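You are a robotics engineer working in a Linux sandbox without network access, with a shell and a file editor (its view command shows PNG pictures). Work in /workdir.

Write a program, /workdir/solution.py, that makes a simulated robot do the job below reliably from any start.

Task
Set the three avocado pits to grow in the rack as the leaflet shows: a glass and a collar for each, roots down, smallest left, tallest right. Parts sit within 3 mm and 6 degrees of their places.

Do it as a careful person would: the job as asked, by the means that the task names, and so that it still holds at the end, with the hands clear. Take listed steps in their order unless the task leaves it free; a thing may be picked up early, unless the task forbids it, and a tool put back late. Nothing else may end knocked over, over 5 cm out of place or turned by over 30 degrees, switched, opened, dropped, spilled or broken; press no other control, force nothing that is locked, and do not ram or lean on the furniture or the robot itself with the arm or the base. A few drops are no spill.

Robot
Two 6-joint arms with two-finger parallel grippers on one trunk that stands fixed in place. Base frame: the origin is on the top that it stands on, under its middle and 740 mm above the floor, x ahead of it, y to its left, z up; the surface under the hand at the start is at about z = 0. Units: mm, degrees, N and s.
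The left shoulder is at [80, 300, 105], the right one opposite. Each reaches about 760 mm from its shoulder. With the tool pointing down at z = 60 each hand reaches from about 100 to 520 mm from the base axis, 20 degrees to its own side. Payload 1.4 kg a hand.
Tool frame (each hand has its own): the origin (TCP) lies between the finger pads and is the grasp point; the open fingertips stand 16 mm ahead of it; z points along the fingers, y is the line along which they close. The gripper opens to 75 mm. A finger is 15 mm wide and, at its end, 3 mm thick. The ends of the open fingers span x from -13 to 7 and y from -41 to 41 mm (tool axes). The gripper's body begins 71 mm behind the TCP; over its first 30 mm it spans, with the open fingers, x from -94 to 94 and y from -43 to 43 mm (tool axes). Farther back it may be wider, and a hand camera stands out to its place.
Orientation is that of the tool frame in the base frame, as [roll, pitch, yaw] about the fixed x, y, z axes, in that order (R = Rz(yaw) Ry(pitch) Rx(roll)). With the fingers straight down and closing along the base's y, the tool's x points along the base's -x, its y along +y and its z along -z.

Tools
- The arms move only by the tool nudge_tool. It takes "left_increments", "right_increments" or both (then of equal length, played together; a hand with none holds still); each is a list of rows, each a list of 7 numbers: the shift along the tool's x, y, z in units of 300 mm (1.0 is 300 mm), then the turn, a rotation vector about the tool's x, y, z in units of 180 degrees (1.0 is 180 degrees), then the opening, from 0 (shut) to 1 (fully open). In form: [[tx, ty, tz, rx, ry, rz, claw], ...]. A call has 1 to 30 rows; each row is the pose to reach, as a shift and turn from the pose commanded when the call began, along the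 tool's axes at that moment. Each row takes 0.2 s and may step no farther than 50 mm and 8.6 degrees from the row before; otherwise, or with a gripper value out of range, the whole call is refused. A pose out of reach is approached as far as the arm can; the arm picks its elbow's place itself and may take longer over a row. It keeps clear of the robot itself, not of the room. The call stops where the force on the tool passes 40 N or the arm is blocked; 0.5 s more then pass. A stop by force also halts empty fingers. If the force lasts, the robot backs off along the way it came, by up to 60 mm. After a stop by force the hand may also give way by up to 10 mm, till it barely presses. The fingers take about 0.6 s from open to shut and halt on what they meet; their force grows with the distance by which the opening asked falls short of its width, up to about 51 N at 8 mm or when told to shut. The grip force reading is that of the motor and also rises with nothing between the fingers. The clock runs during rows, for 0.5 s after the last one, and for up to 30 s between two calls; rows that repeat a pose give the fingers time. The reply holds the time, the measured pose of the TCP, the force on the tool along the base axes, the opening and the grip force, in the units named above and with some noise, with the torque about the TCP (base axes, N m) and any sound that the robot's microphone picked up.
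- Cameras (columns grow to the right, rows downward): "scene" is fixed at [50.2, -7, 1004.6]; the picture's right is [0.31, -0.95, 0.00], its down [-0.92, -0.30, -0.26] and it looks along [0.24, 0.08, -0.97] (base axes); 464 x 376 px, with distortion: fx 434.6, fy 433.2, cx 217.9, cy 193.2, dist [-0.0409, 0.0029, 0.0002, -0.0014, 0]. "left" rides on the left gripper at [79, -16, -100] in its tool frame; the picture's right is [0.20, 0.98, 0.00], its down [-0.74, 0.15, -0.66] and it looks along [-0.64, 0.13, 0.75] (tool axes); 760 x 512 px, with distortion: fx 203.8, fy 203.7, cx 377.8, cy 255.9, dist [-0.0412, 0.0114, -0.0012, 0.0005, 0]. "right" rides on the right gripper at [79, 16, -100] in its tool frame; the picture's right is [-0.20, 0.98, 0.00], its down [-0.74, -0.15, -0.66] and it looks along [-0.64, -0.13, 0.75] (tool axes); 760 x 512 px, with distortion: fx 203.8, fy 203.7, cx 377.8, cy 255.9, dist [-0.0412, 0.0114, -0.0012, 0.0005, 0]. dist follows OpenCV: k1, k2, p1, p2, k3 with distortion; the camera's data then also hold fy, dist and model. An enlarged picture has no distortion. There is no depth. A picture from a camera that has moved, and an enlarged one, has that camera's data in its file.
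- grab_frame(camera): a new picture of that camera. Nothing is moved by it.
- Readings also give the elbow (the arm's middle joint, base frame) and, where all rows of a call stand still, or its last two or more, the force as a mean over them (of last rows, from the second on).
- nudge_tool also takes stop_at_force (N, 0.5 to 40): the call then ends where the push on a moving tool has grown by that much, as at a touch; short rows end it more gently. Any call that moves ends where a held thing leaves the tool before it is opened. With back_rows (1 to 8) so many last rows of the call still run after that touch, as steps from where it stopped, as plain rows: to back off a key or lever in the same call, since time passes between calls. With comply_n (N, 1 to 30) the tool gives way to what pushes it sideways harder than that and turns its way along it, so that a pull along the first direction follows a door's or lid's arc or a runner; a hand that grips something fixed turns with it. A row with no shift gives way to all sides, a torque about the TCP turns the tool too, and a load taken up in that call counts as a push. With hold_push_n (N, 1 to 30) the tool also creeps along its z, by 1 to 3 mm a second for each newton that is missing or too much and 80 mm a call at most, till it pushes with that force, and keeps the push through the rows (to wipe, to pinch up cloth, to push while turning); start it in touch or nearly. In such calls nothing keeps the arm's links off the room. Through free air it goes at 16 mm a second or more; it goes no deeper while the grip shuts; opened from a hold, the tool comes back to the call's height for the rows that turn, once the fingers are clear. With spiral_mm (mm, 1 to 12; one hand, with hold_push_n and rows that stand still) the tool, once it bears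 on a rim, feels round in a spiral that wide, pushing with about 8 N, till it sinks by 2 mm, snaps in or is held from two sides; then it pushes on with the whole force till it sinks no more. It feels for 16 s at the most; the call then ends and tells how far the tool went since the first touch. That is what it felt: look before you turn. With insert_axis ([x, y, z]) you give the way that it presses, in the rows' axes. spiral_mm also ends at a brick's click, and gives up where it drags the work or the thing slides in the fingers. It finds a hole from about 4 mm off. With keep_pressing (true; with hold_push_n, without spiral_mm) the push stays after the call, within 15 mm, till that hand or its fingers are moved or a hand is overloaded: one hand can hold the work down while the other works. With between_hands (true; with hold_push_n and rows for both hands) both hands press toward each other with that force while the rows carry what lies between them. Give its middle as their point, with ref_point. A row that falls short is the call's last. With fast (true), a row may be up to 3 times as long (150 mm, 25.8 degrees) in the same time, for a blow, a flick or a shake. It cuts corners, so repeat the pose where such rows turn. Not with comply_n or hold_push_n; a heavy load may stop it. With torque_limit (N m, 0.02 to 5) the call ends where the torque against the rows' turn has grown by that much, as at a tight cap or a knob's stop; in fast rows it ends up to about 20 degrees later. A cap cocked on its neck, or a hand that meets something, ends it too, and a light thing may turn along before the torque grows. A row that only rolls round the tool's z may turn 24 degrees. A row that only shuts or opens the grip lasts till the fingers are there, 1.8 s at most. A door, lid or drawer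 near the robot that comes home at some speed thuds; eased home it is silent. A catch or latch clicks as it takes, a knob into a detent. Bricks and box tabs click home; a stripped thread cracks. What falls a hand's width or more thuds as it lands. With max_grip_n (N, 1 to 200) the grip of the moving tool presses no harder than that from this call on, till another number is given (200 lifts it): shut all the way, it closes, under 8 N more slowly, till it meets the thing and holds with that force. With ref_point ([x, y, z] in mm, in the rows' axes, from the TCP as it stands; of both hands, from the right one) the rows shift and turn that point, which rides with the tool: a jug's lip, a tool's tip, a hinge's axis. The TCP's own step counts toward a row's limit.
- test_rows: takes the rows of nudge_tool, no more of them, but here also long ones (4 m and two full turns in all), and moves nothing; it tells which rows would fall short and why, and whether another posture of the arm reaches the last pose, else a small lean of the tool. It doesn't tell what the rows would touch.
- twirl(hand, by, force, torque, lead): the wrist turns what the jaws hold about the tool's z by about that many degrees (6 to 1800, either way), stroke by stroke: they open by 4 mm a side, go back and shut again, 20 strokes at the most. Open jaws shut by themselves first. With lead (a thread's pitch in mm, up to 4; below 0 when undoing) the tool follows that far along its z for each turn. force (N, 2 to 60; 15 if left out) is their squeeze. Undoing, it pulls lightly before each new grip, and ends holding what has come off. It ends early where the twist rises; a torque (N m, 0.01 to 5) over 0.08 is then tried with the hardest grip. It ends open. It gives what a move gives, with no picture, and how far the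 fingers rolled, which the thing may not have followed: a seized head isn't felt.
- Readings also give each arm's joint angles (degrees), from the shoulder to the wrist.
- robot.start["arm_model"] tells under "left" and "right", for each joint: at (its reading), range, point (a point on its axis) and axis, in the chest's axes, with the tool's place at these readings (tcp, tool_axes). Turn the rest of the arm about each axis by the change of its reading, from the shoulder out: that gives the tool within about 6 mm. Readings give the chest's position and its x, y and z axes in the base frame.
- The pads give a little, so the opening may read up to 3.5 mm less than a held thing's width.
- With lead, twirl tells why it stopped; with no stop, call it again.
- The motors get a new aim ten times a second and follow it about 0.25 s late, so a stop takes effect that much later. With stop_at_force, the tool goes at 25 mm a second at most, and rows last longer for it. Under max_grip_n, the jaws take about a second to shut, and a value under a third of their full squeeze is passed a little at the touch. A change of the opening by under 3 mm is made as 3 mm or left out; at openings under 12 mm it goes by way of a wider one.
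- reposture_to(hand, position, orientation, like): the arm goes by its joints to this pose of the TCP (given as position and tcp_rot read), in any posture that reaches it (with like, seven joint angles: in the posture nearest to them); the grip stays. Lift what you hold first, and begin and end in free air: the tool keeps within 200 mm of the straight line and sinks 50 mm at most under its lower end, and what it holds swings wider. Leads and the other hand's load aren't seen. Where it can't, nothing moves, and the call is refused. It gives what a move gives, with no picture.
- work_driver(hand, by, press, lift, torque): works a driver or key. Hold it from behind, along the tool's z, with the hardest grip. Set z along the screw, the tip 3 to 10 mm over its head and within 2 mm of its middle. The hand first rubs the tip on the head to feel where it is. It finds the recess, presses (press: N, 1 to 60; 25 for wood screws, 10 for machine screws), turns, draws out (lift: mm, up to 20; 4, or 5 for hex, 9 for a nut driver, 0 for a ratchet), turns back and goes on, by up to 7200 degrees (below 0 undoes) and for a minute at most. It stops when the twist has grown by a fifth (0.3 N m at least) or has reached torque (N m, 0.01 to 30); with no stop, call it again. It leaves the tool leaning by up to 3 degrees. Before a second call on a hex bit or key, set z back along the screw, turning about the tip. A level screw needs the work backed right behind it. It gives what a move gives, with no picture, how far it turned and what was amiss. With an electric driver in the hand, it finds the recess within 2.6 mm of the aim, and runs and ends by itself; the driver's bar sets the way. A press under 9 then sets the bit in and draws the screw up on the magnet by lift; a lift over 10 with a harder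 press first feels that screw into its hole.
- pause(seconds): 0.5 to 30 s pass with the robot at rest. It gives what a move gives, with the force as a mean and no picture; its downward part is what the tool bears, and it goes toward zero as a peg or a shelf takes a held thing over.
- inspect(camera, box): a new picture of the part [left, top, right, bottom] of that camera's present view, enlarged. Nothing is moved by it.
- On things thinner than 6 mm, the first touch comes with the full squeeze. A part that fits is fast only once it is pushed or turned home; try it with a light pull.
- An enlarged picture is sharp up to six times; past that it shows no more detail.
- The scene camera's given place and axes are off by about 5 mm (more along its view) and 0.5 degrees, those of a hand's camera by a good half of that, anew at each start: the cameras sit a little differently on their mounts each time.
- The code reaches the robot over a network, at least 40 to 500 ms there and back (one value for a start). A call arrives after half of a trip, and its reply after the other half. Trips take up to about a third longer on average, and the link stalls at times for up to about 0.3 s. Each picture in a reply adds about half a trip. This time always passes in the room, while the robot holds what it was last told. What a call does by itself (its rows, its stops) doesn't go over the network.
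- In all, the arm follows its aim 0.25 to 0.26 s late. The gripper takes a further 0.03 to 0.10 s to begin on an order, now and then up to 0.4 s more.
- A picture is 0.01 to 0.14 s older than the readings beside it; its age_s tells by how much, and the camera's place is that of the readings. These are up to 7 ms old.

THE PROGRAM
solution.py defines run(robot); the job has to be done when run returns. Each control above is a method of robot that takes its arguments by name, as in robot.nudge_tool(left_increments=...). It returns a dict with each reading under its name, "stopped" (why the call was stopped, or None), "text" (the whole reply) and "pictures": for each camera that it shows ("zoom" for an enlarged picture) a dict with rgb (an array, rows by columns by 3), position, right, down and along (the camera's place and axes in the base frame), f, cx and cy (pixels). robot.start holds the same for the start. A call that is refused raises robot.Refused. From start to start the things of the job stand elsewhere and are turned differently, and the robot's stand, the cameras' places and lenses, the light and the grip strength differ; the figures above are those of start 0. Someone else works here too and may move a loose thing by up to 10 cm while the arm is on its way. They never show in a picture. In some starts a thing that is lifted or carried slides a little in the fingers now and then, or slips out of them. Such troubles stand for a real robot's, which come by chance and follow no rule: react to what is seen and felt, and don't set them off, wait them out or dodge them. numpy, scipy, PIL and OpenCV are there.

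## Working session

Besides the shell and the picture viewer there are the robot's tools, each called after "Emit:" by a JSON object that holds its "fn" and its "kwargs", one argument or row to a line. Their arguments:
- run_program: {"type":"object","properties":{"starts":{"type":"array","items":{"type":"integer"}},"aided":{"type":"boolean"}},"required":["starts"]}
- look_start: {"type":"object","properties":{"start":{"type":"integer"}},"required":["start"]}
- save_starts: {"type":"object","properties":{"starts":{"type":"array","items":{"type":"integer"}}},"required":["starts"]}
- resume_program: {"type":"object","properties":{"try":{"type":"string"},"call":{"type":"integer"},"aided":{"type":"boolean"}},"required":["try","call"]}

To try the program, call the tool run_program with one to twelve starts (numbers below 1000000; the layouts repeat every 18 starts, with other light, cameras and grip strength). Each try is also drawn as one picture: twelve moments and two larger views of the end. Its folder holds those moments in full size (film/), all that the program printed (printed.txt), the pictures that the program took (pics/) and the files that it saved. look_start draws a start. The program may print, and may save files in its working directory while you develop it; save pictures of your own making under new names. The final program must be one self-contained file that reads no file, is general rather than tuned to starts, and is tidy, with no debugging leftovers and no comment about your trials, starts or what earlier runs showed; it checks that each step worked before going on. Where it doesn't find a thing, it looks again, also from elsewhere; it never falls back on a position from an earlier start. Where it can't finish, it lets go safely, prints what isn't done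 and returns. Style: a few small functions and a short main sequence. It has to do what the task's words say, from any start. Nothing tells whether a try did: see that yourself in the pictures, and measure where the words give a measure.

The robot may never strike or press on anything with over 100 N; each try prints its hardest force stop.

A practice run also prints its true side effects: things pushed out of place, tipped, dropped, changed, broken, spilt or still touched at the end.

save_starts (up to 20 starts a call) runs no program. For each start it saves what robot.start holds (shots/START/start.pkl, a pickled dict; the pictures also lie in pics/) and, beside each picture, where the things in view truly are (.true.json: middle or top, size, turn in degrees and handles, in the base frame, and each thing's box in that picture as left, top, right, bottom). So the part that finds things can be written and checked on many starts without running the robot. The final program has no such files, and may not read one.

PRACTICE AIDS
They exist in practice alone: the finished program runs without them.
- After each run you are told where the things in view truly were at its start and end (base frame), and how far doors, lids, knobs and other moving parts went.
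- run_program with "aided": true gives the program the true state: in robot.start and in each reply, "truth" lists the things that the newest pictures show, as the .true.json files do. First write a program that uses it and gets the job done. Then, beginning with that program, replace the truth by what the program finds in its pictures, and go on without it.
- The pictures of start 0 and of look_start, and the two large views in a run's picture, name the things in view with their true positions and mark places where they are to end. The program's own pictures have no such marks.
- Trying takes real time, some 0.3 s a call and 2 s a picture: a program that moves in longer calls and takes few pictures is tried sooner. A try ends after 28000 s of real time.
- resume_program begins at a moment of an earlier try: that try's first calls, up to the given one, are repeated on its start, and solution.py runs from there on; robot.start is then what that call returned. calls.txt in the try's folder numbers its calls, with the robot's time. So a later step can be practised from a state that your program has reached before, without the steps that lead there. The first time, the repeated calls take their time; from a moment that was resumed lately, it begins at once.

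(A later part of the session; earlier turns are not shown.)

```bash
cd /workdir && cat src/40_pic.py src/50_cell.py
```

```text
# --------------------------------------------------------------------- pictures

def given_pose(data):
    pose = shift(data["position"])
    axes = np.array([data["right"], data["down"], data["along"]]).T
    pose[:3, :3] = Rotation.from_matrix(axes).as_matrix()
    return pose


def grey_balance(rgb):
    """Channel gains that make the commonest bright colour, the table's, grey."""
    pixels = cv2.blur(rgb.astype(np.float32), (5, 5))[::4, ::4].reshape(-1, 3) + 1
    pixels = pixels[(pixels.min(1) >= np.median(pixels.min(1))) & (pixels.max(1) < 250)]
    return 1 / np.median(pixels / pixels.mean(1, keepdims=True), axis=0)


def chroma(rgb):
    return -np.diff(rgb, axis=-1) / (rgb.sum(-1, keepdims=True) + 20)


class Picture:
    """A picture in balanced colours, with the lens of the camera that took it."""

    def __init__(self, data, camera):
        self.camera, self.pose = camera, camera.pose()
        self.rgb = (data["rgb"] * camera.balance).astype(np.float32)
        self.grain = np.median(np.abs(np.diff(self.rgb[::3, ::2], axis=1))) * 0.8 + 0.3
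        self.size = np.array(self.rgb.shape[1::-1])
        self.focal = np.array([data["f"], data.get("fy", data["f"])])
        self.centre = np.array([data["cx"], data["cy"]])
        self.distortion = data.get("dist", np.zeros(5))
        self.arm_balls = []

    def project(self, points):
        """Pixels of points that are given in the camera's frame."""
        slopes = np.clip(points[..., :2] / np.maximum(points[..., 2:], 1e-3), -4, 4)
        x, y = np.moveaxis(slopes, -1, 0)
        k1, k2, p1, p2, k3 = self.distortion
        r2 = x * x + y * y
        radial = 1 + r2 * (k1 + r2 * (k2 + r2 * k3))
        bent = [x * radial + 2 * p1 * x * y + p2 * (r2 + 2 * x * x),
                y * radial + 2 * p2 * x * y + p1 * (r2 + 2 * y * y)]
        return np.stack(bent, -1) * self.focal + self.centre

    def contains(self, pixels, border=3):
        return ((pixels >= border) & (pixels < self.size - border)).all(-1)

    def sample(self, pixels):
        grid = pixels.astype(np.float32)
        return cv2.remap(self.rgb, grid, None, cv2.INTER_LINEAR, borderMode=cv2.BORDER_REPLICATE)


class Camera(Thing):
    """A camera that sits a little off its given place, in the room or on an arm."""

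    def __init__(self, estimate, name, start, arm=None):
        super().__init__(estimate, name)
        data = start["pictures"][name]
        self.put(given_pose(data), spread(2.5, 0.3) if arm else spread(8, 0.5), arm)
        self.balance = grey_balance(data["rgb"])
        self.view = Picture(data, self)


def ray_hits(distance, starts, directions, lengths):
    """Which of these rays enter the shape that has this distance function."""
    travelled, hit = np.full(len(starts), 1.5), np.zeros(len(starts), bool)
    for _ in range(22):
        free = distance(starts + directions * np.minimum(travelled, lengths)[:, None])
        hit |= free < -0.7
        travelled += np.maximum(free, 0) + 1.5
    return hit


def visible_edges(shape, seen_pose, picture, hidden):
    """The edges of a shape that show at this pose in the camera's frame."""
    edges = shape.edges
    to_eye = inverse(seen_pose)[:3, 3] - edges.points
    facing = np.einsum("nki,ni->nk", edges.normals, to_eye) > 0
    outline = facing[:, 0] != facing[:, 1]
    chosen = np.flatnonzero(outline | (edges.creases & facing[:, 0]))
    seen = moved(seen_pose, edges.points[chosen])
    rays = to_eye[chosen]
    covered, backed = hidden(seen)
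    if shape.colour == GLASS:
        backed = np.zeros(len(seen), bool)
    else:
        inner = ray_hits(shape.distance, edges.points[chosen], -unit(rays), 300) | ~outline[chosen]
        covered |= ray_hits(shape.distance, edges.points[chosen], unit(rays), length(rays))
        covered |= inner & ~edges.creases[chosen]
        backed |= inner
    keep = np.flatnonzero(picture.contains(picture.project(seen)) & ~covered)
    spots = np.rint(unit(seen[keep]) * length(seen_pose[:3, 3]) / 2)
    keep = keep[np.unique(spots, axis=0, return_index=True)[1]]
    return Edges(*(column[chosen[keep]] for column in edges[:4]), backed[keep])


def edge_lines(picture, edges, seen_pose):
    """Pixels of the edges, their outward normals, and their motion with the pose."""
    def pixels_at(points, pose=seen_pose):
        return picture.project(moved(pose, points))
    pixels = pixels_at(edges.points)
    normals = unit(pixels_at(edges.points + 0.1 * edges.tangents) - pixels)[:, ::-1] * (1, -1)
    outward = pixels_at(edges.points + 0.1 * edges.normals.sum(1)) - pixels
    normals *= np.where((outward * normals).sum(1) < 0, -1, 1)[:, None]
    probes = pixels_at(edges.points, seen_pose @ from_twist(0.01 * np.eye(6)))
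    return pixels, normals, ((probes - pixels) * normals).sum(-1).T / 0.01


def passes(ratio):
    """A soft test of whether a ratio is over one."""
    return 1 - 1 / (1 + np.maximum(ratio, 0) ** 4)


def edge_evidence(picture, edges, pixels, normals, reach):
    """Offsets along each normal, and how much each looks like that edge."""
    pitch = max(0.5, reach / 60)
    offsets = np.arange(-reach - 3, reach + 3.1, pitch)
    lines = pixels[:, None] + normals[:, None] * offsets[:, None]
    along = normals[:, None, ::-1] * (1, -1)
    rgb = np.mean([picture.sample(lines + along * k) for k in range(-3, 4)], 0)
    rgb = ndimage.gaussian_filter1d(rgb, 0.6 / pitch, 1, mode="nearest")
    slope = length(np.gradient(rgb, pitch, axis=1))
    span = max(1, round(2.5 / pitch))
    steepest = ndimage.maximum_filter1d(slope, 2 * span + 1, 1)
    sharp = passes(steepest / (picture.grain + 0.012 * rgb.mean(-1)))
    peak = (slope / (steepest + 1e-9)) ** 4
    peak /= ndimage.convolve1d(peak, np.ones(2 * span + 1), 1) + 1e-9
    strangeness = length(chroma(rgb) - edges.colours[:, None, :2])
    strangeness = ndimage.uniform_filter1d(strangeness, span, 1)
    inside, outside = np.roll(strangeness, span, 1), np.roll(strangeness, -span, 1)
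    tolerance, least_step = edges.colours[:, 2:3], edges.colours[:, 3:4]
    stepped = np.where(edges.creases[:, None], 0.7, passes((outside - inside) / least_step))
    evidence = peak * sharp * stepped * (inside < tolerance)
    return offsets[span:-span], evidence[:, span:-span]


def match_edges(evidence, offsets, expected, width):
    """For each edge, the offset near the expected one and the trust in it."""
    window = np.exp(-0.5 * ((offsets[:, None] - offsets) / width) ** 2)
    cells = np.rint(np.interp(expected, offsets, np.arange(len(offsets)))).astype(int)
    rows = np.arange(len(evidence))
    total = (evidence @ window)[rows, cells] * (np.abs(expected) < offsets[-1]) + 1e-9
    moment = (evidence * offsets @ window)[rows, cells]
    return np.clip(moment / total, offsets[0], offsets[-1]), total / (total + 0.3)


def best_step(evidence, offsets, jacobian, stiffness, offset):
    """The change of pose that meets the most edges, sought from many starts."""
    reach = offsets[-1]
    scatter = np.linalg.inv(stiffness + jacobian.T @ jacobian * 25 / len(jacobian) / reach ** 2)
    steps = TRIALS @ np.linalg.cholesky(scatter).T
    for width in np.maximum(np.geomspace(reach / 5, reach / 16, 8), 1.2):
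        found, trust = match_edges(evidence, offsets, steps @ jacobian.T, width)
        weighted = jacobian.T * trust[:, None] / width ** 2
        pull = weighted @ found[..., None] - stiffness @ offset[:, None]
        steps = np.linalg.solve(weighted @ jacobian + stiffness, pull)[..., 0]
    strain = np.einsum("ki,ij,kj->k", steps + offset, stiffness, steps + offset)
    return steps[np.argmax(trust.sum(1) - strain / 2)]


# offset: twist from the expected pose. noise: its covariance. share: how much of
# the outline that should show was found. count: how many pieces that outline has.
Fit = namedtuple("Fit", "offset noise share count")
NO_FIT = Fit(np.zeros(6), np.eye(6), 0.0, 0)
TRIALS = np.random.default_rng(0).normal(size=(48, 6)) * np.linspace(0, 1.5, 48)[:, None]


def fit_outline(picture, shape, seen_pose, prior, hidden):
    """Pull a shape onto the edges in the picture, from coarse to fine."""
    stiffness, offset = np.linalg.inv(prior), np.zeros(6)
    for scale in (3, 1.8, 0.6, 0):
        pose = seen_pose @ from_twist(offset)
        edges = visible_edges(shape, pose, picture, hidden)
        if len(edges.points) < 25:
            return NO_FIT
        pixels, normals, jacobian = edge_lines(picture, edges, pose)
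        doubt = np.sqrt(np.einsum("ni,ij,nj->n", jacobian, prior, jacobian))
        reach = 4 + scale * min(np.percentile(doubt, 80), 50)
        offsets, evidence = edge_evidence(picture, edges, pixels, normals, reach)
        step = best_step(evidence, offsets, jacobian, stiffness, offset)
        offset = twist_between(seen_pose, pose @ from_twist(step))
    per_mm = length(jacobian[:, :3])
    trust = match_edges(evidence, offsets, jacobian @ step, max(1.2, 0.4 * np.median(per_mm)))[1]
    # Neighbouring pieces err together, so that more of them tell little more.
    variances = (0.3 ** 2 + (0.2 * per_mm) ** 2) * (4 + len(trust) / 25)
    weighted = jacobian.T * trust / variances
    noise = np.linalg.inv(weighted @ jacobian + 1e-4 * np.eye(6))
    if_thicker = noise @ weighted @ (0.3 + 0.2 * per_mm)
    share = np.average(trust > 0.45, weights=np.where(edges.creases, 0.3, 1))
    return Fit(offset, noise + np.outer(if_thicker, if_thicker), share, len(trust))


# --------------------------------------------------------------------- the cell

# grips: tool poses in the part's frame, the best first. width, force: the gap and
# the squeeze when it is held. seat: the height of its place in the rack. depth: how
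# far it goes in from where it enters.
Kind = namedtuple("Kind", "name shape grips width force seat depth")


def grips_at(height, leans, contact=(0, 0, 0)):
    """Tool poses that bring a point between the pads to this height on a part's axis."""
    return list(slide(Z, height) @ turn(Y, 180 - np.array(leans)) @ inverse(shift(contact)))


def pit_kind(name, root_end, stem_end, leafy=False):
    grips = (grips_at(0.5, [75, 82, 67, 90, 60], (7, 0, 10))
             + grips_at(2, [-90, -75, 105, -105, 120, -60, -120, 135], (0.5, 0, 10)))
    return Kind(name, pit_shape(root_end, stem_end, leafy), grips, 36, 15, 129, -4 - root_end)


def kinds_in_order():
    """The kind of part for each step of the leaflet."""
    grips = grips_at(85, [30, 40, 20, 10, 0]) + grips_at(81, [50, 60, 70, 78], (0, 0, 4))
    glass = Kind("glass", glass_shape(), grips, 40, 30, RACK_FLOOR, RACK_TOP - RACK_FLOOR)
    grips = grips_at(18, [16, 24, 8, 0, 32, 40], (-2, 0, 4))
    collar = Kind("collar", collar_shape(), grips, 54, 30, 101, 9)
    return [glass] * 3 + [collar] * 3 + [
        pit_kind("split pit", -44, 25.8), pit_kind("budding pit", -60, 47.8),
        pit_kind("leafy pit", -79, 71.5, leafy=True)]


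class Part(Thing):
    def __init__(self, estimate, kind):
        super().__init__(estimate, kind.name, kind.shape)
        self.kind, self.is_pit, self.taken_from = kind, kind.shape.colour == SEED, None


BEARINGS = around(1, 0)[::3]
PATIENCE = 7


class Cell:
    """The robot, and all that is known about the things around it.

    placed: the part for each step that is done. heading: the way along the rack from left
    to right. extent: for each bearing, how far out the job's things have been seen.
    setbacks: how many there have been since a step was last done.
    """

    def __init__(self, robot):
        self.robot, self.estimate = robot, Estimate()
        self.random = np.random.default_rng(0)
        self.arms = [Arm(self.estimate, name, robot.start) for name in ("left", "right")]
        self.scene = Camera(self.estimate, "scene", robot.start)
        self.rack = Thing(self.estimate, "rack", rack_shape())
        self.leaflet = Thing(self.estimate, "leaflet", leaflet_shape())
        self.parts = [Part(self.estimate, kind) for kind in kinds_in_order()]
        self.placed, self.heading, self.setbacks = {}, None, 0
        self.extent = np.full(len(BEARINGS), -1000.0)

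    def other(self, arm):
        return self.arms[arm is self.arms[0]]

    def things(self, but=None):
        return [thing for thing in [self.rack, self.leaflet] + self.parts
                if thing.known and thing is not but]

    def lost(self):
        return [thing for thing in [self.rack] + self.parts if not thing.known]

    def seeking(self):
        return bool(self.lost()) and self.setbacks <= PATIENCE

    def lose(self, thing):
        for part in self.parts:
            if part.is_pit and part.carrier is thing:
                self.lose(part)
        thing.forget()
        self.placed = {step: part for step, part in self.placed.items() if part is not thing}

    def open_steps(self):
        return [step for step in range(len(self.parts)) if step not in self.placed]

    def place(self, step):
        """Where the part of this step belongs."""
        along = HOLE_PITCH * (step % 3 - 1)
        return self.rack.pose() @ shift((along, 0, self.parts[step].kind.seat))

    def bearer(self, step):
        """What centres the part of this step: a pit's collar, or else the rack."""
        return self.placed.get(step - 3, self.rack) if self.parts[step].is_pit else self.rack


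# ----------------------------------------------------------------- keeping clear

LOST_HEIGHT, CLUTTER_HEIGHT, BARE_AROUND, OPEN_AROUND = 130, 50, 45, 180
PARKED = np.array([0, -20, 58, 66, 90, 0])


def trunk_distance(points):
    return length(points[..., :2]) - np.where(points[..., Z] < 130, 55, 30)


def unknown_distance(cell, points):
    """Distance to what may be around the job's area: low clutter, and walls farther off."""
    out = points @ BEARINGS.T
    clutter = np.maximum(points[..., Z] - CLUTTER_HEIGHT, BARE_AROUND + (cell.extent - out).min(-1))
    spanned = np.max([cell.extent] + [BEARINGS @ arm.foot[:3, 3] for arm in cell.arms], 0)
    ahead_and_aside = [0, 4, 12]
    return np.minimum(clutter, OPEN_AROUND + (spanned - out)[..., ahead_and_aside].min(-1))


def room_around(cell, points, but=None):
    return np.min([points[..., Z], trunk_distance(points), unknown_distance(cell, points)]
                  + [thing.distance(points) for thing in cell.things(but)], 0)


def clearances(cell, arm, joints, gap, part=None):
    """Room around each sphere of the arm and its load, at these joint readings.

    With a part given, it is the room for handling that part with the other arm parked.
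    A thing that is being sought may stand anywhere.
    """
    centres, radii = arm.balls(joints, gap)
    upper, hand = len(np.vstack(LINK_BALLS[:2])), len(np.vstack(LINK_BALLS))
    if arm.held and not part:
        pose = arm.links(joints)[-1] @ inverse(arm.pose()) @ arm.held.pose()
        centres = np.concatenate([centres, moved(pose, arm.held.shape.balls[:, :3])], -2)
        radii = np.r_[radii, arm.held.shape.balls[:, 3]]
    other = cell.other(arm)
    apart = ball_distance(centres, *other.balls(PARKED if part else other.joints, FULL_GAP))
    room = np.minimum(room_around(cell, centres, part or arm.held), apart - (40 if part else 15))
    own = ball_distance(centres[..., hand:, :], centres[..., :upper, :], radii[:upper])
    room[..., hand:] = np.minimum(room[..., hand:], own - 12)
    if cell.seeking():
        room[..., upper:] = np.minimum(room[..., upper:], centres[..., upper:, Z] - LOST_HEIGHT)
    return (room - radii)[..., len(LINK_BALLS[0]):]


def subdivided(corners, count):
    return np.vstack([corners[0]] + [np.linspace(start, end, count + 1)[1:]
                                     for start, end in zip(corners, corners[1:])])


def is_clear(cell, arm, corners, distance):
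    """Whether a path keeps this distance, or gains it where its ends have less."""
    joints = subdivided(corners, 12)
    if joint_margin(joints).min() < min(2, joint_margin(joints[0])):
        return False
    room = clearances(cell, arm, joints, arm.felt_gap)
    way = np.r_[0, np.cumsum(length(np.diff(joints, axis=0)))][:, None]
    wanted = np.minimum(room[0] + way / 2, room[-1] + (way[-1] - way) / 2) - 3
    return np.all(room >= np.minimum(wanted, distance))


def route(cell, arm, goal):
    """Corners of a free path to these joint readings: straight, or bent at random."""
    straight = arm.joints + np.outer([0, 0.15, 0.85, 1], goal - arm.joints)
    for distance, size in product((25, 12), np.linspace(0, 40, 300)):
        bends = size * (cell.random.normal(size=6) + 0.4 * cell.random.normal(size=(2, 6)))
        corners = straight + np.pad(bends * (0.5, 1, 1, 1, 0.7, 0.5), ((1, 1), (0, 0)))
        if is_clear(cell, arm, corners, distance):
            return corners
    raise Blocked(f"no free path for the {arm.name} arm")


# ----------------------------------------------------------------------- moving

def send(cell, arm, readings, **options):
    """Move through these tool readings in one call; tells why it stopped early."""
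    twists = twist_between(arm.reading, np.array(readings)) / spread(300, 180)
    rows = np.c_[twists, np.full(len(twists), arm.gap / FULL_GAP)].tolist()
    try:
        reply = cell.robot.nudge_tool(**{arm.name + "_increments": rows}, **options)
    except cell.robot.Refused as refusal:
        raise Setback(f"a move was refused: {refusal}") from refusal
    arm.read(reply)
    return reply["stopped"] or next((key for key in reply if "out of reach" in key), None)


def follow(cell, arm, corners, pace):
    """Move along a path in joint space at about this many mm a row."""
    joints = subdivided(corners, 200)
    readings = arm.reading_at(joints)
    steps = twist_between(readings[:-1], readings[1:])
    rows = np.r_[0, np.cumsum(np.maximum(length(steps[:, :3]) / pace, length(steps[:, 3:]) / 6))]
    marks = np.linspace(0, rows[-1], int(rows[-1]) + 2)[1:]
    chosen = np.r_[np.searchsorted(rows, marks), -1]
    for part in np.array_split(chosen, len(chosen) // 30 + 1):
        stopped = send(cell, arm, readings[part])
        if stopped or length(twist_between(arm.reading, readings[part[-1]])) > 25:
            raise Setback(f"the {arm.name} arm fell short: {stopped}")


def glide(cell, arm, tool, pace=15):
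    """Move the tool straight to this pose."""
    start = arm.pose()
    line = start @ from_twist(np.outer(np.linspace(0, 1, 6), twist_between(start, tool)))
    joints = arm.solve(line[1:])
    if joint_margin(joints).min() < -1:
        raise Setback(f"a pose is out of the {arm.name} arm's reach")
    follow(cell, arm, np.vstack([arm.joints, joints]), pace)


def settle(cell, arm, tool, tolerance, point=(0, 0, 0)):
    """Glide until a point that rides on the tool is this near to where it belongs.

    Each move ends a little at random, so a small tolerance takes many.
    """
    shortfall = np.zeros(3)
    for attempt in range(25):
        if length((moved(arm.pose(), [point]) - moved(tool, [point])) / tolerance)[0] < 1:
            return
        aim = arm.pose() @ from_twist(twist_between(arm.pose(), tool) * (0.7 if attempt else 1))
        glide(cell, arm, aim)
        shortfall += (aim - arm.pose())[:3, 3]
        if length(shortfall) > 10:
            raise Setback(f"something holds the {arm.name} hand up")


def travel(cell, arm, joints):
    follow(cell, arm, route(cell, arm, joints), 30)


def park(cell, arm):
    if length(arm.joints - PARKED) > 5:
        travel(cell, arm, PARKED)


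def set_fingers(cell, arm, gap, **options):
    arm.gap = gap
    send(cell, arm, [arm.reading] * 5, **options)
```

```bash
cd /workdir && cat src/60_look.py src/70_find.py
```

```text
# ---------------------------------------------------------------------- looking

def meets(thing, points, rays):
    pose = thing.pose()
    return ray_hits(thing.shape.distance, moved(inverse(pose), points),
                    unit(rays) @ pose[:3, :3], length(rays))


def hidden_from(cell, eye, points, but=None, arms=None):
    """Which points an arm or a thing keeps an eye from seeing."""
    rays = eye - points
    hidden = ray_hits(trunk_distance, points, unit(rays), 0.8 * length(rays))
    for thing in cell.things(but):
        if thing.shape.colour != GLASS or but:
            hidden |= meets(thing, points, rays)
    for arm, joints in arms or [(arm, arm.joints) for arm in cell.arms]:
        centres, radii = arm.balls(joints, arm.felt_gap)
        apart = length(centres - eye)
        along = np.clip(unit(-rays) @ (centres - eye).T, 0, length(rays)[:, None])
        misses = length(eye - along[..., None] * unit(rays)[:, None] - centres)
        hidden |= ((misses < 1.15 * radii + 2) & (apart > radii + 25)).any(1)
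    return hidden


def hidden_in(cell, camera, but=None):
    """Tests points in a camera's frame: are they hidden, and is a brown thing behind them?"""
    pose = camera.pose()

    def test(seen):
        points, backed = moved(pose, seen), np.zeros(len(seen), bool)
        for thing in cell.things(but):
            if thing.shape.colour in (WOOD, CLAY, SEED):
                backed |= meets(thing, points, 400 * unit(points - pose[:3, 3]))
        return hidden_from(cell, pose[:3, 3], points, but), backed
    return test


def outline_points(thing):
    return moved(thing.pose(), thing.shape.edges.points[::7])


def close_picture(cell, camera, points, margin):
    """An enlarged picture of these points with so many mm around them, if they show."""
    view, seen = camera.view, moved(inverse(camera.pose()), points)
    seen = seen[view.contains(view.project(seen))]
    if not len(seen):
        return None
    pixels = view.project(seen)
    half = np.ptp(pixels, axis=0) / 2 + margin * view.focal / np.median(seen[:, Z])
    half = view.size * np.clip(np.max(half / view.size), 1 / 12, 1 / 2)
    middle = np.clip((pixels.min(0) + pixels.max(0)) / 2, half, view.size - half)
    box = np.rint(np.r_[middle - half, middle + half]).astype(int).tolist()
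    return Picture(cell.robot.inspect(camera=camera.name, box=box)["pictures"]["zoom"], camera)


def observe(cell, picture, thing):
    """Correct the estimate by how a thing shows; tells whether its outline was found.

    The answer is None where too little of the thing is in sight.
    """
    if not picture:
        return None
    camera, estimate = picture.camera, cell.estimate
    block = np.union1d(camera.blocks(), thing.blocks())

    def seen_pose():
        return inverse(camera.pose()) @ thing.pose()

    hidden = hidden_in(cell, camera, thing)
    jacobian = estimate.jacobian(seen_pose, block)
    expected = 2 * estimate.spread_of(jacobian) + np.diag(spread(1, 0.5) ** 2)
    slack = jacobian[:, thing.block] * thing.freedom
    fit = fit_outline(picture, thing.shape, seen_pose(), expected, hidden)
    for size in (1, 6):
        if fit.count and fit.share < 0.85:
            prior = expected + size * slack @ slack.T
            looser = fit_outline(picture, thing.shape, seen_pose(), prior, hidden)
            fit = looser if looser.share > fit.share + 0.05 + 12 / fit.count else fit
    found = bool(fit.share > (0.78 if thing is cell.rack else 0.62))
    if found:
        measured = seen_pose() @ from_twist(fit.offset)
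        noise = fit.noise + np.diag(spread(0.1, 0.1) ** 2)
        if estimate.surprise(jacobian, fit.offset, noise) > 25:
            estimate.loosen(thing.block, thing.freedom / 2)
            if camera.carrier:
                estimate.loosen(camera.carrier.play, 2 * Arm.PLAY)
        noise *= max(1, estimate.surprise(jacobian, fit.offset, noise) / 12)
        estimate.update(seen_pose, block, measured, noise)
    return found if found or fit.count > 50 else None


def look(cell, camera, things, margin=15):
    """Observe these things in one enlarged picture; tells for each whether it was seen."""
    picture = close_picture(cell, camera, np.vstack([outline_points(t) for t in things]), margin)
    return [observe(cell, picture, thing) for thing in things]


def cameras_of(cell):
    return [arm.camera for arm in cell.arms] + [cell.scene]


def look_all_round(cell, things):
    """Look with every camera; tells for each thing whether most that could saw it."""
    answers = zip(*[look(cell, camera, things) for camera in cameras_of(cell)])
    return [seen.count(True) >= seen.count(False) if set(seen) != {None} else None
            for seen in answers]


def keep_track(cell):
    """Make sure that nothing on the table or on top of the glasses has been moved."""
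    things = [thing for thing in cell.things(but=cell.leaflet) if not thing.carrier]
    things += [part for step, part in cell.placed.items()
               if step >= 3 and step + 3 not in cell.placed]
    for thing, seen in zip(things, look(cell, cell.scene, things)):
        if not seen and look_all_round(cell, [thing]) == [False]:
            cell.lose(thing)
            raise Setback(f"the {thing.name} isn't where it was")


def go_and_face(cell, arm, points, eye, keep_off=()):
    """Bring an arm's camera near this eye point if it can, with a free sight of these points.

    keep_off lists postures that the other arm is going to take.
    """
    other = cell.other(arm)
    low, high = (-70, -50, 35, -75, 30, -100), (90, 60, 160, 80, 150, 100)
    postures = np.vstack([arm.joints, cell.random.uniform(low, high, (30000, 6))])
    cameras = arm.links(postures)[-1] @ arm.camera.local
    aimed = unit(moved(inverse(cameras), [points.mean(0)])[:, 0]) @ (0, -0.4, 0.92) > 0.95
    postures, eyes = postures[aimed], cameras[aimed, :3, 3]
    room = clearances(cell, arm, postures, arm.felt_gap).min(-1)
    centres, radii = arm.balls(postures, arm.felt_gap)
    for joints in keep_off:
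        apart = ball_distance(centres, *other.balls(joints, FULL_GAP)) - radii
        room = np.fmin(room, apart.min(-1) - 20)
    way = length(postures - arm.joints)
    costs = length(eyes - eye) + 0.4 * way + 40 * (way > 0)
    free = np.flatnonzero((room > 35) & (joint_margin(postures) > 5))
    nearest = sorted(free, key=costs.item)[:40]
    for index in nearest:
        arms = [(arm, postures[index]), (other, other.joints)]
        costs[index] += 600 * hidden_from(cell, eyes[index], points, arms=arms).mean()
    for index in sorted(nearest, key=costs.item)[:4]:
        with suppress(Blocked):
            if way[index]:
                travel(cell, arm, postures[index])
            return


# ---------------------------------------------------------------------- finding

TABLE = np.mgrid[20:720:6, -750:750:6, 0:1].reshape(3, -1).T.astype(float)
RAISED, LOOKOUT = np.array([(0, -10, 85, 72, 90, 0), (0, -15, 80, 82, 60, 80)])
ON_TABLE = np.array([4, 4, 0.3, 0.5, 0.5, 5])


def mask_known(cell, picture):
    """Which pixels show neither an arm nor a thing that has been found."""
    mask, eye = np.ones(picture.rgb.shape[:2], np.float32), inverse(picture.pose)
    for thing in cell.things(but=cell.leaflet):
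        seen = moved(eye, outline_points(thing))
        if np.all(seen[:, Z] > 0):
            hull = cv2.convexHull(picture.project(seen).astype(np.int32))
            cv2.fillConvexPoly(mask, hull, 0)
    for centres, radii in picture.arm_balls:
        for centre, radius in zip(moved(eye, centres), radii):
            if centre[Z] > radius + 25:
                size = int(radius * picture.focal[0] / centre[Z])
                cv2.circle(mask, picture.project(centre).astype(int).tolist(), size, 0, -1)
    return cv2.erode(mask, np.ones((5, 5)))


def likeness(picture, colour):
    """How well each pixel has this hue and about this strength of colour, from 0 to 1."""
    tint = chroma(cv2.blur(picture.rgb, (3, 3))) @ (1, 1j) / complex(*colour[:2])
    return (passes(np.abs(tint) / 0.35) * (1 - passes(np.abs(tint) / 2))
            * (1 - passes(np.abs(np.angle(tint)) / (0.6 if colour == GLASS else 0.22))))


def marks(shape):
    """Some points just within a shape's edges, and as many just outside them."""
    edges = shape.edges
    chosen = np.flatnonzero((edges.colours == shape.colour).all(1))
    chosen = np.random.default_rng(0).permutation(chosen)[:100]
    outward = unit(edges.normals[chosen].sum(1))
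    return np.vstack([edges.points[chosen] + step * outward for step in (-4, 8)])


def likely_poses(cell, pictures, shape):
    """For each spot where the pictures agree on the shape's colour, its best rests there."""
    layers = [np.dstack([likeness(picture, shape.colour), np.ones(picture.size[::-1])])
              * mask_known(cell, picture)[..., None] for picture in pictures]

    def coloured(points):
        total = 0
        for picture, layer in zip(pictures, layers):
            pixels = picture.project(moved(inverse(picture.pose), points)).astype(np.float32)
            total += cv2.remap(layer, pixels, None, cv2.INTER_NEAREST).mean(1)
        return total[:, 0] / (total[:, 1] + 0.2)

    points, scores = marks(shape), np.zeros((len(shape.rests), len(TABLE)))
    for score, rest in zip(scores, shape.rests):
        inside, outside = np.split(moved(rest, points), 2)
        likely = coloured(TABLE[:, None] + inside[:6]) > 0.3
        if likely.any():
            score[likely] = (coloured(TABLE[likely, None] + inside)
                             - coloured(TABLE[likely, None] + outside))
        if tilt(rest) > tilt(shape.rests[0]) + 45:
            score *= 0.75
    if cell.leaflet.known:
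        scores[:, cell.leaflet.distance(TABLE) < 0] = 0
    while scores.max() > 0.15:
        near = length(TABLE - TABLE[scores.max(0).argmax()]) < 36
        yield [shift(TABLE[np.argmax(score * near)]) @ shape.rests[index]
               for index in np.argsort(-scores[:, near].max(1))
               if (score := scores[index])[near].max() > 0.8 * scores.max()]
        scores[:, near] = 0


def best_cameras(cell, points):
    """The two cameras that have the nearest, steepest and freest sight of these points."""
    def merit(camera):
        eye, seen = camera.pose()[:3, 3], moved(inverse(camera.pose()), points)
        shown = camera.view.contains(camera.view.project(seen)) & ~hidden_from(cell, eye, points)
        return shown.mean() ** 3 * camera.view.focal[0] * eye[Z] / length(seen.mean(0)) ** 2
    return sorted(cameras_of(cell), key=merit)[:0:-1]


def evidence_for(cell, picture, shape, pose):
    """How many more pieces of outline speak for a shape near this pose than against it."""
    camera, axes = picture.camera, np.kron(np.eye(2), pose[:3, :3])
    jacobian = cell.estimate.jacobian(lambda: inverse(camera.pose()) @ pose, camera.blocks())
    prior = cell.estimate.spread_of(jacobian) + axes.T * (1.5 * ON_TABLE) ** 2 @ axes
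    fit = fit_outline(picture, shape, inverse(camera.pose()) @ pose, prior, hidden_in(cell, camera))
    return fit.count * (fit.share - 2 * (1 - fit.share))


def identify(cell, things, poses, carrier=None):
    """Look closely at a spot, and put there the one of these things that fits, if one does."""
    points = moved(np.array(poses), things[-1].shape.edges.points[::40]).reshape(-1, 3)
    pictures = [picture for camera in best_cameras(cell, points[::len(poses)])
                if (picture := close_picture(cell, camera, points, 30))]
    guesses = list(product({thing.name: thing for thing in things}.values(), poses))
    evidence = [sum(evidence_for(cell, picture, thing.shape, pose) for picture in pictures)
                for thing, pose in guesses]
    if max(evidence) > 40:
        thing, pose = guesses[np.argmax(evidence)]
        thing.put(pose, ON_TABLE, carrier)
        if any([observe(cell, picture, thing) for picture in pictures]):
            cell.extent = np.maximum(cell.extent, (outline_points(thing) @ BEARINGS.T).max(0))
        else:
            thing.forget()


def find(cell, pictures, colour):
    """Seek the lost things of a colour on the table, and then in their places in the rack."""
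    def lost():
        return [thing for thing in cell.lost() if thing.shape.colour == colour]
    for poses in islice(likely_poses(cell, pictures, lost()[0].shape), len(lost()) + 2):
        if lost():
            identify(cell, lost(), poses)
    if cell.heading is not None and cell.rack.known:
        for step in cell.open_steps():
            if lost() and cell.parts[step].shape.colour == colour:
                identify(cell, lost(), [cell.place(step)], cell.bearer(step))


def overview(cell, camera):
    """A wide picture, with the camera's place checked against the rack."""
    if cell.rack.known and look(cell, camera, [cell.rack], 50) == [False]:
        keep_track(cell)
    picture = Picture(cell.robot.grab_frame(camera=camera.name)["pictures"][camera.name], camera)
    picture.arm_balls = [arm.balls(arm.joints, arm.felt_gap) for arm in cell.arms]
    return picture


def first_look(cell):
    """Raise both hands, and find the rack and the leaflet."""
    for swing in (0, -20, 20):
        for arm in cell.arms:
            follow(cell, arm, np.array([arm.joints, RAISED, (swing, *LOOKOUT[1:])]), 30)
        if not cell.rack.known:
            find(cell, [overview(cell, camera) for camera in cameras_of(cell)], WOOD)
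        if cell.rack.known:
            pictures = [overview(cell, camera) for camera in cameras_of(cell)]
            for poses in likely_poses(cell, pictures, cell.leaflet.shape):
                cell.leaflet.put(poses[0], ON_TABLE)
                return
    raise Setback("the rack and its leaflet aren't to be seen")


def search(cell):
    """Look over the table, from ever other places, until all things are found."""
    pictures = []
    for scatter in (10, 60, 100, 100, 140):
        for arm in cell.arms:
            target = cell.lost()[0].last_seen
            if target is None:
                target = cell.rack.pose()[:3, 3] + (0, 170 * arm.side, 0)
            target = target + cell.random.normal(0, scatter, 3) * (1, 1, 0)
            eye = 0.8 * target + 0.2 * arm.foot[:3, 3] + cell.random.normal((0, 0, 380), scatter)
            go_and_face(cell, arm, target + around(150, 20)[::4], eye)
        pictures += [overview(cell, camera) for camera in cameras_of(cell)]
        for colour in (WOOD, SEED, CLAY, GLASS):
            wanted = any(thing.shape.colour == colour for thing in cell.lost())
            if wanted and (cell.rack.known or colour == WOOD):
                find(cell, pictures[-6:], colour)
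                keep_heading(cell)
        if not cell.lost():
            return
    raise Setback(f"the {cell.lost()[0].name} isn't to be seen")


def keep_heading(cell):
    """The rack's outline is the same both ways round; turn its frame to the known heading."""
    if cell.heading is not None and cell.rack.known and cell.heading @ cell.rack.pose()[:3, X] < 0:
        cell.rack.local = cell.rack.local @ turn(Z, 180)


def lettering(cell, picture, side):
    """Above zero if the rack's base is much more streaked under the holes than between them."""
    x, z = np.meshgrid(np.arange(-126, 126, 0.5), np.arange(7, 15))
    points = moved(cell.rack.pose(), np.stack([x, np.full(x.shape, 45 * side), z], -1))
    seen = moved(inverse(picture.camera.pose()), points)
    strip = np.log(picture.sample(picture.project(seen)).sum(-1) + 1)
    streaks = np.mean((ndimage.gaussian_filter(strip, 1)
                       - ndimage.gaussian_filter(strip, (1, 6))) ** 2, 0)
    covered, _ = hidden_in(cell, picture.camera)(seen[4])
    shown = picture.contains(picture.project(seen[4])) & ~covered
    off_hole = np.abs((x[0] + HOLE_PITCH / 2) % HOLE_PITCH - HOLE_PITCH / 2)
    under, between = shown & (off_hole < 22), shown & (off_hole > 33)
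    if under.sum() < 80 or between.sum() < 25:
        return 0
    return np.log(np.median(streaks[under]) / np.median(streaks[between])) - 0.9


def read_side(cell, side):
    """Look at one long side of the rack; tells how much it looks lettered."""
    strip = moved(cell.rack.pose(), [(x, 47 * side, 11) for x in range(-120, 121, 20)])
    eye = moved(cell.rack.pose(), [(0, 220 * side, 200)])[0] + cell.random.normal(0, 20, 3)
    arm = min(cell.arms, key=lambda arm: length(arm.reading_at(RAISED)[:3, 3] - eye))
    go_and_face(cell, arm, strip, eye)
    picture = close_picture(cell, arm.camera, outline_points(cell.rack), 25)
    return lettering(cell, picture, side) if observe(cell, picture, cell.rack) else 0


def find_heading(cell):
    """Left and right are as seen from the rack's labelled side."""
    evidence = 0
    for _ in range(3):
        evidence += read_side(cell, -1) - read_side(cell, 1)
        if abs(evidence) > 1:
            cell.heading = np.sign(evidence) * cell.rack.pose()[:3, X]
            keep_heading(cell)
            return
        keep_track(cell)
    raise Setback("the rack's labels aren't to be seen")


def find_all(cell):
    if not cell.leaflet.known:
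        first_look(cell)
    if cell.lost():
        search(cell)
    if cell.heading is None:
        find_heading(cell)
    keep_track(cell)
```

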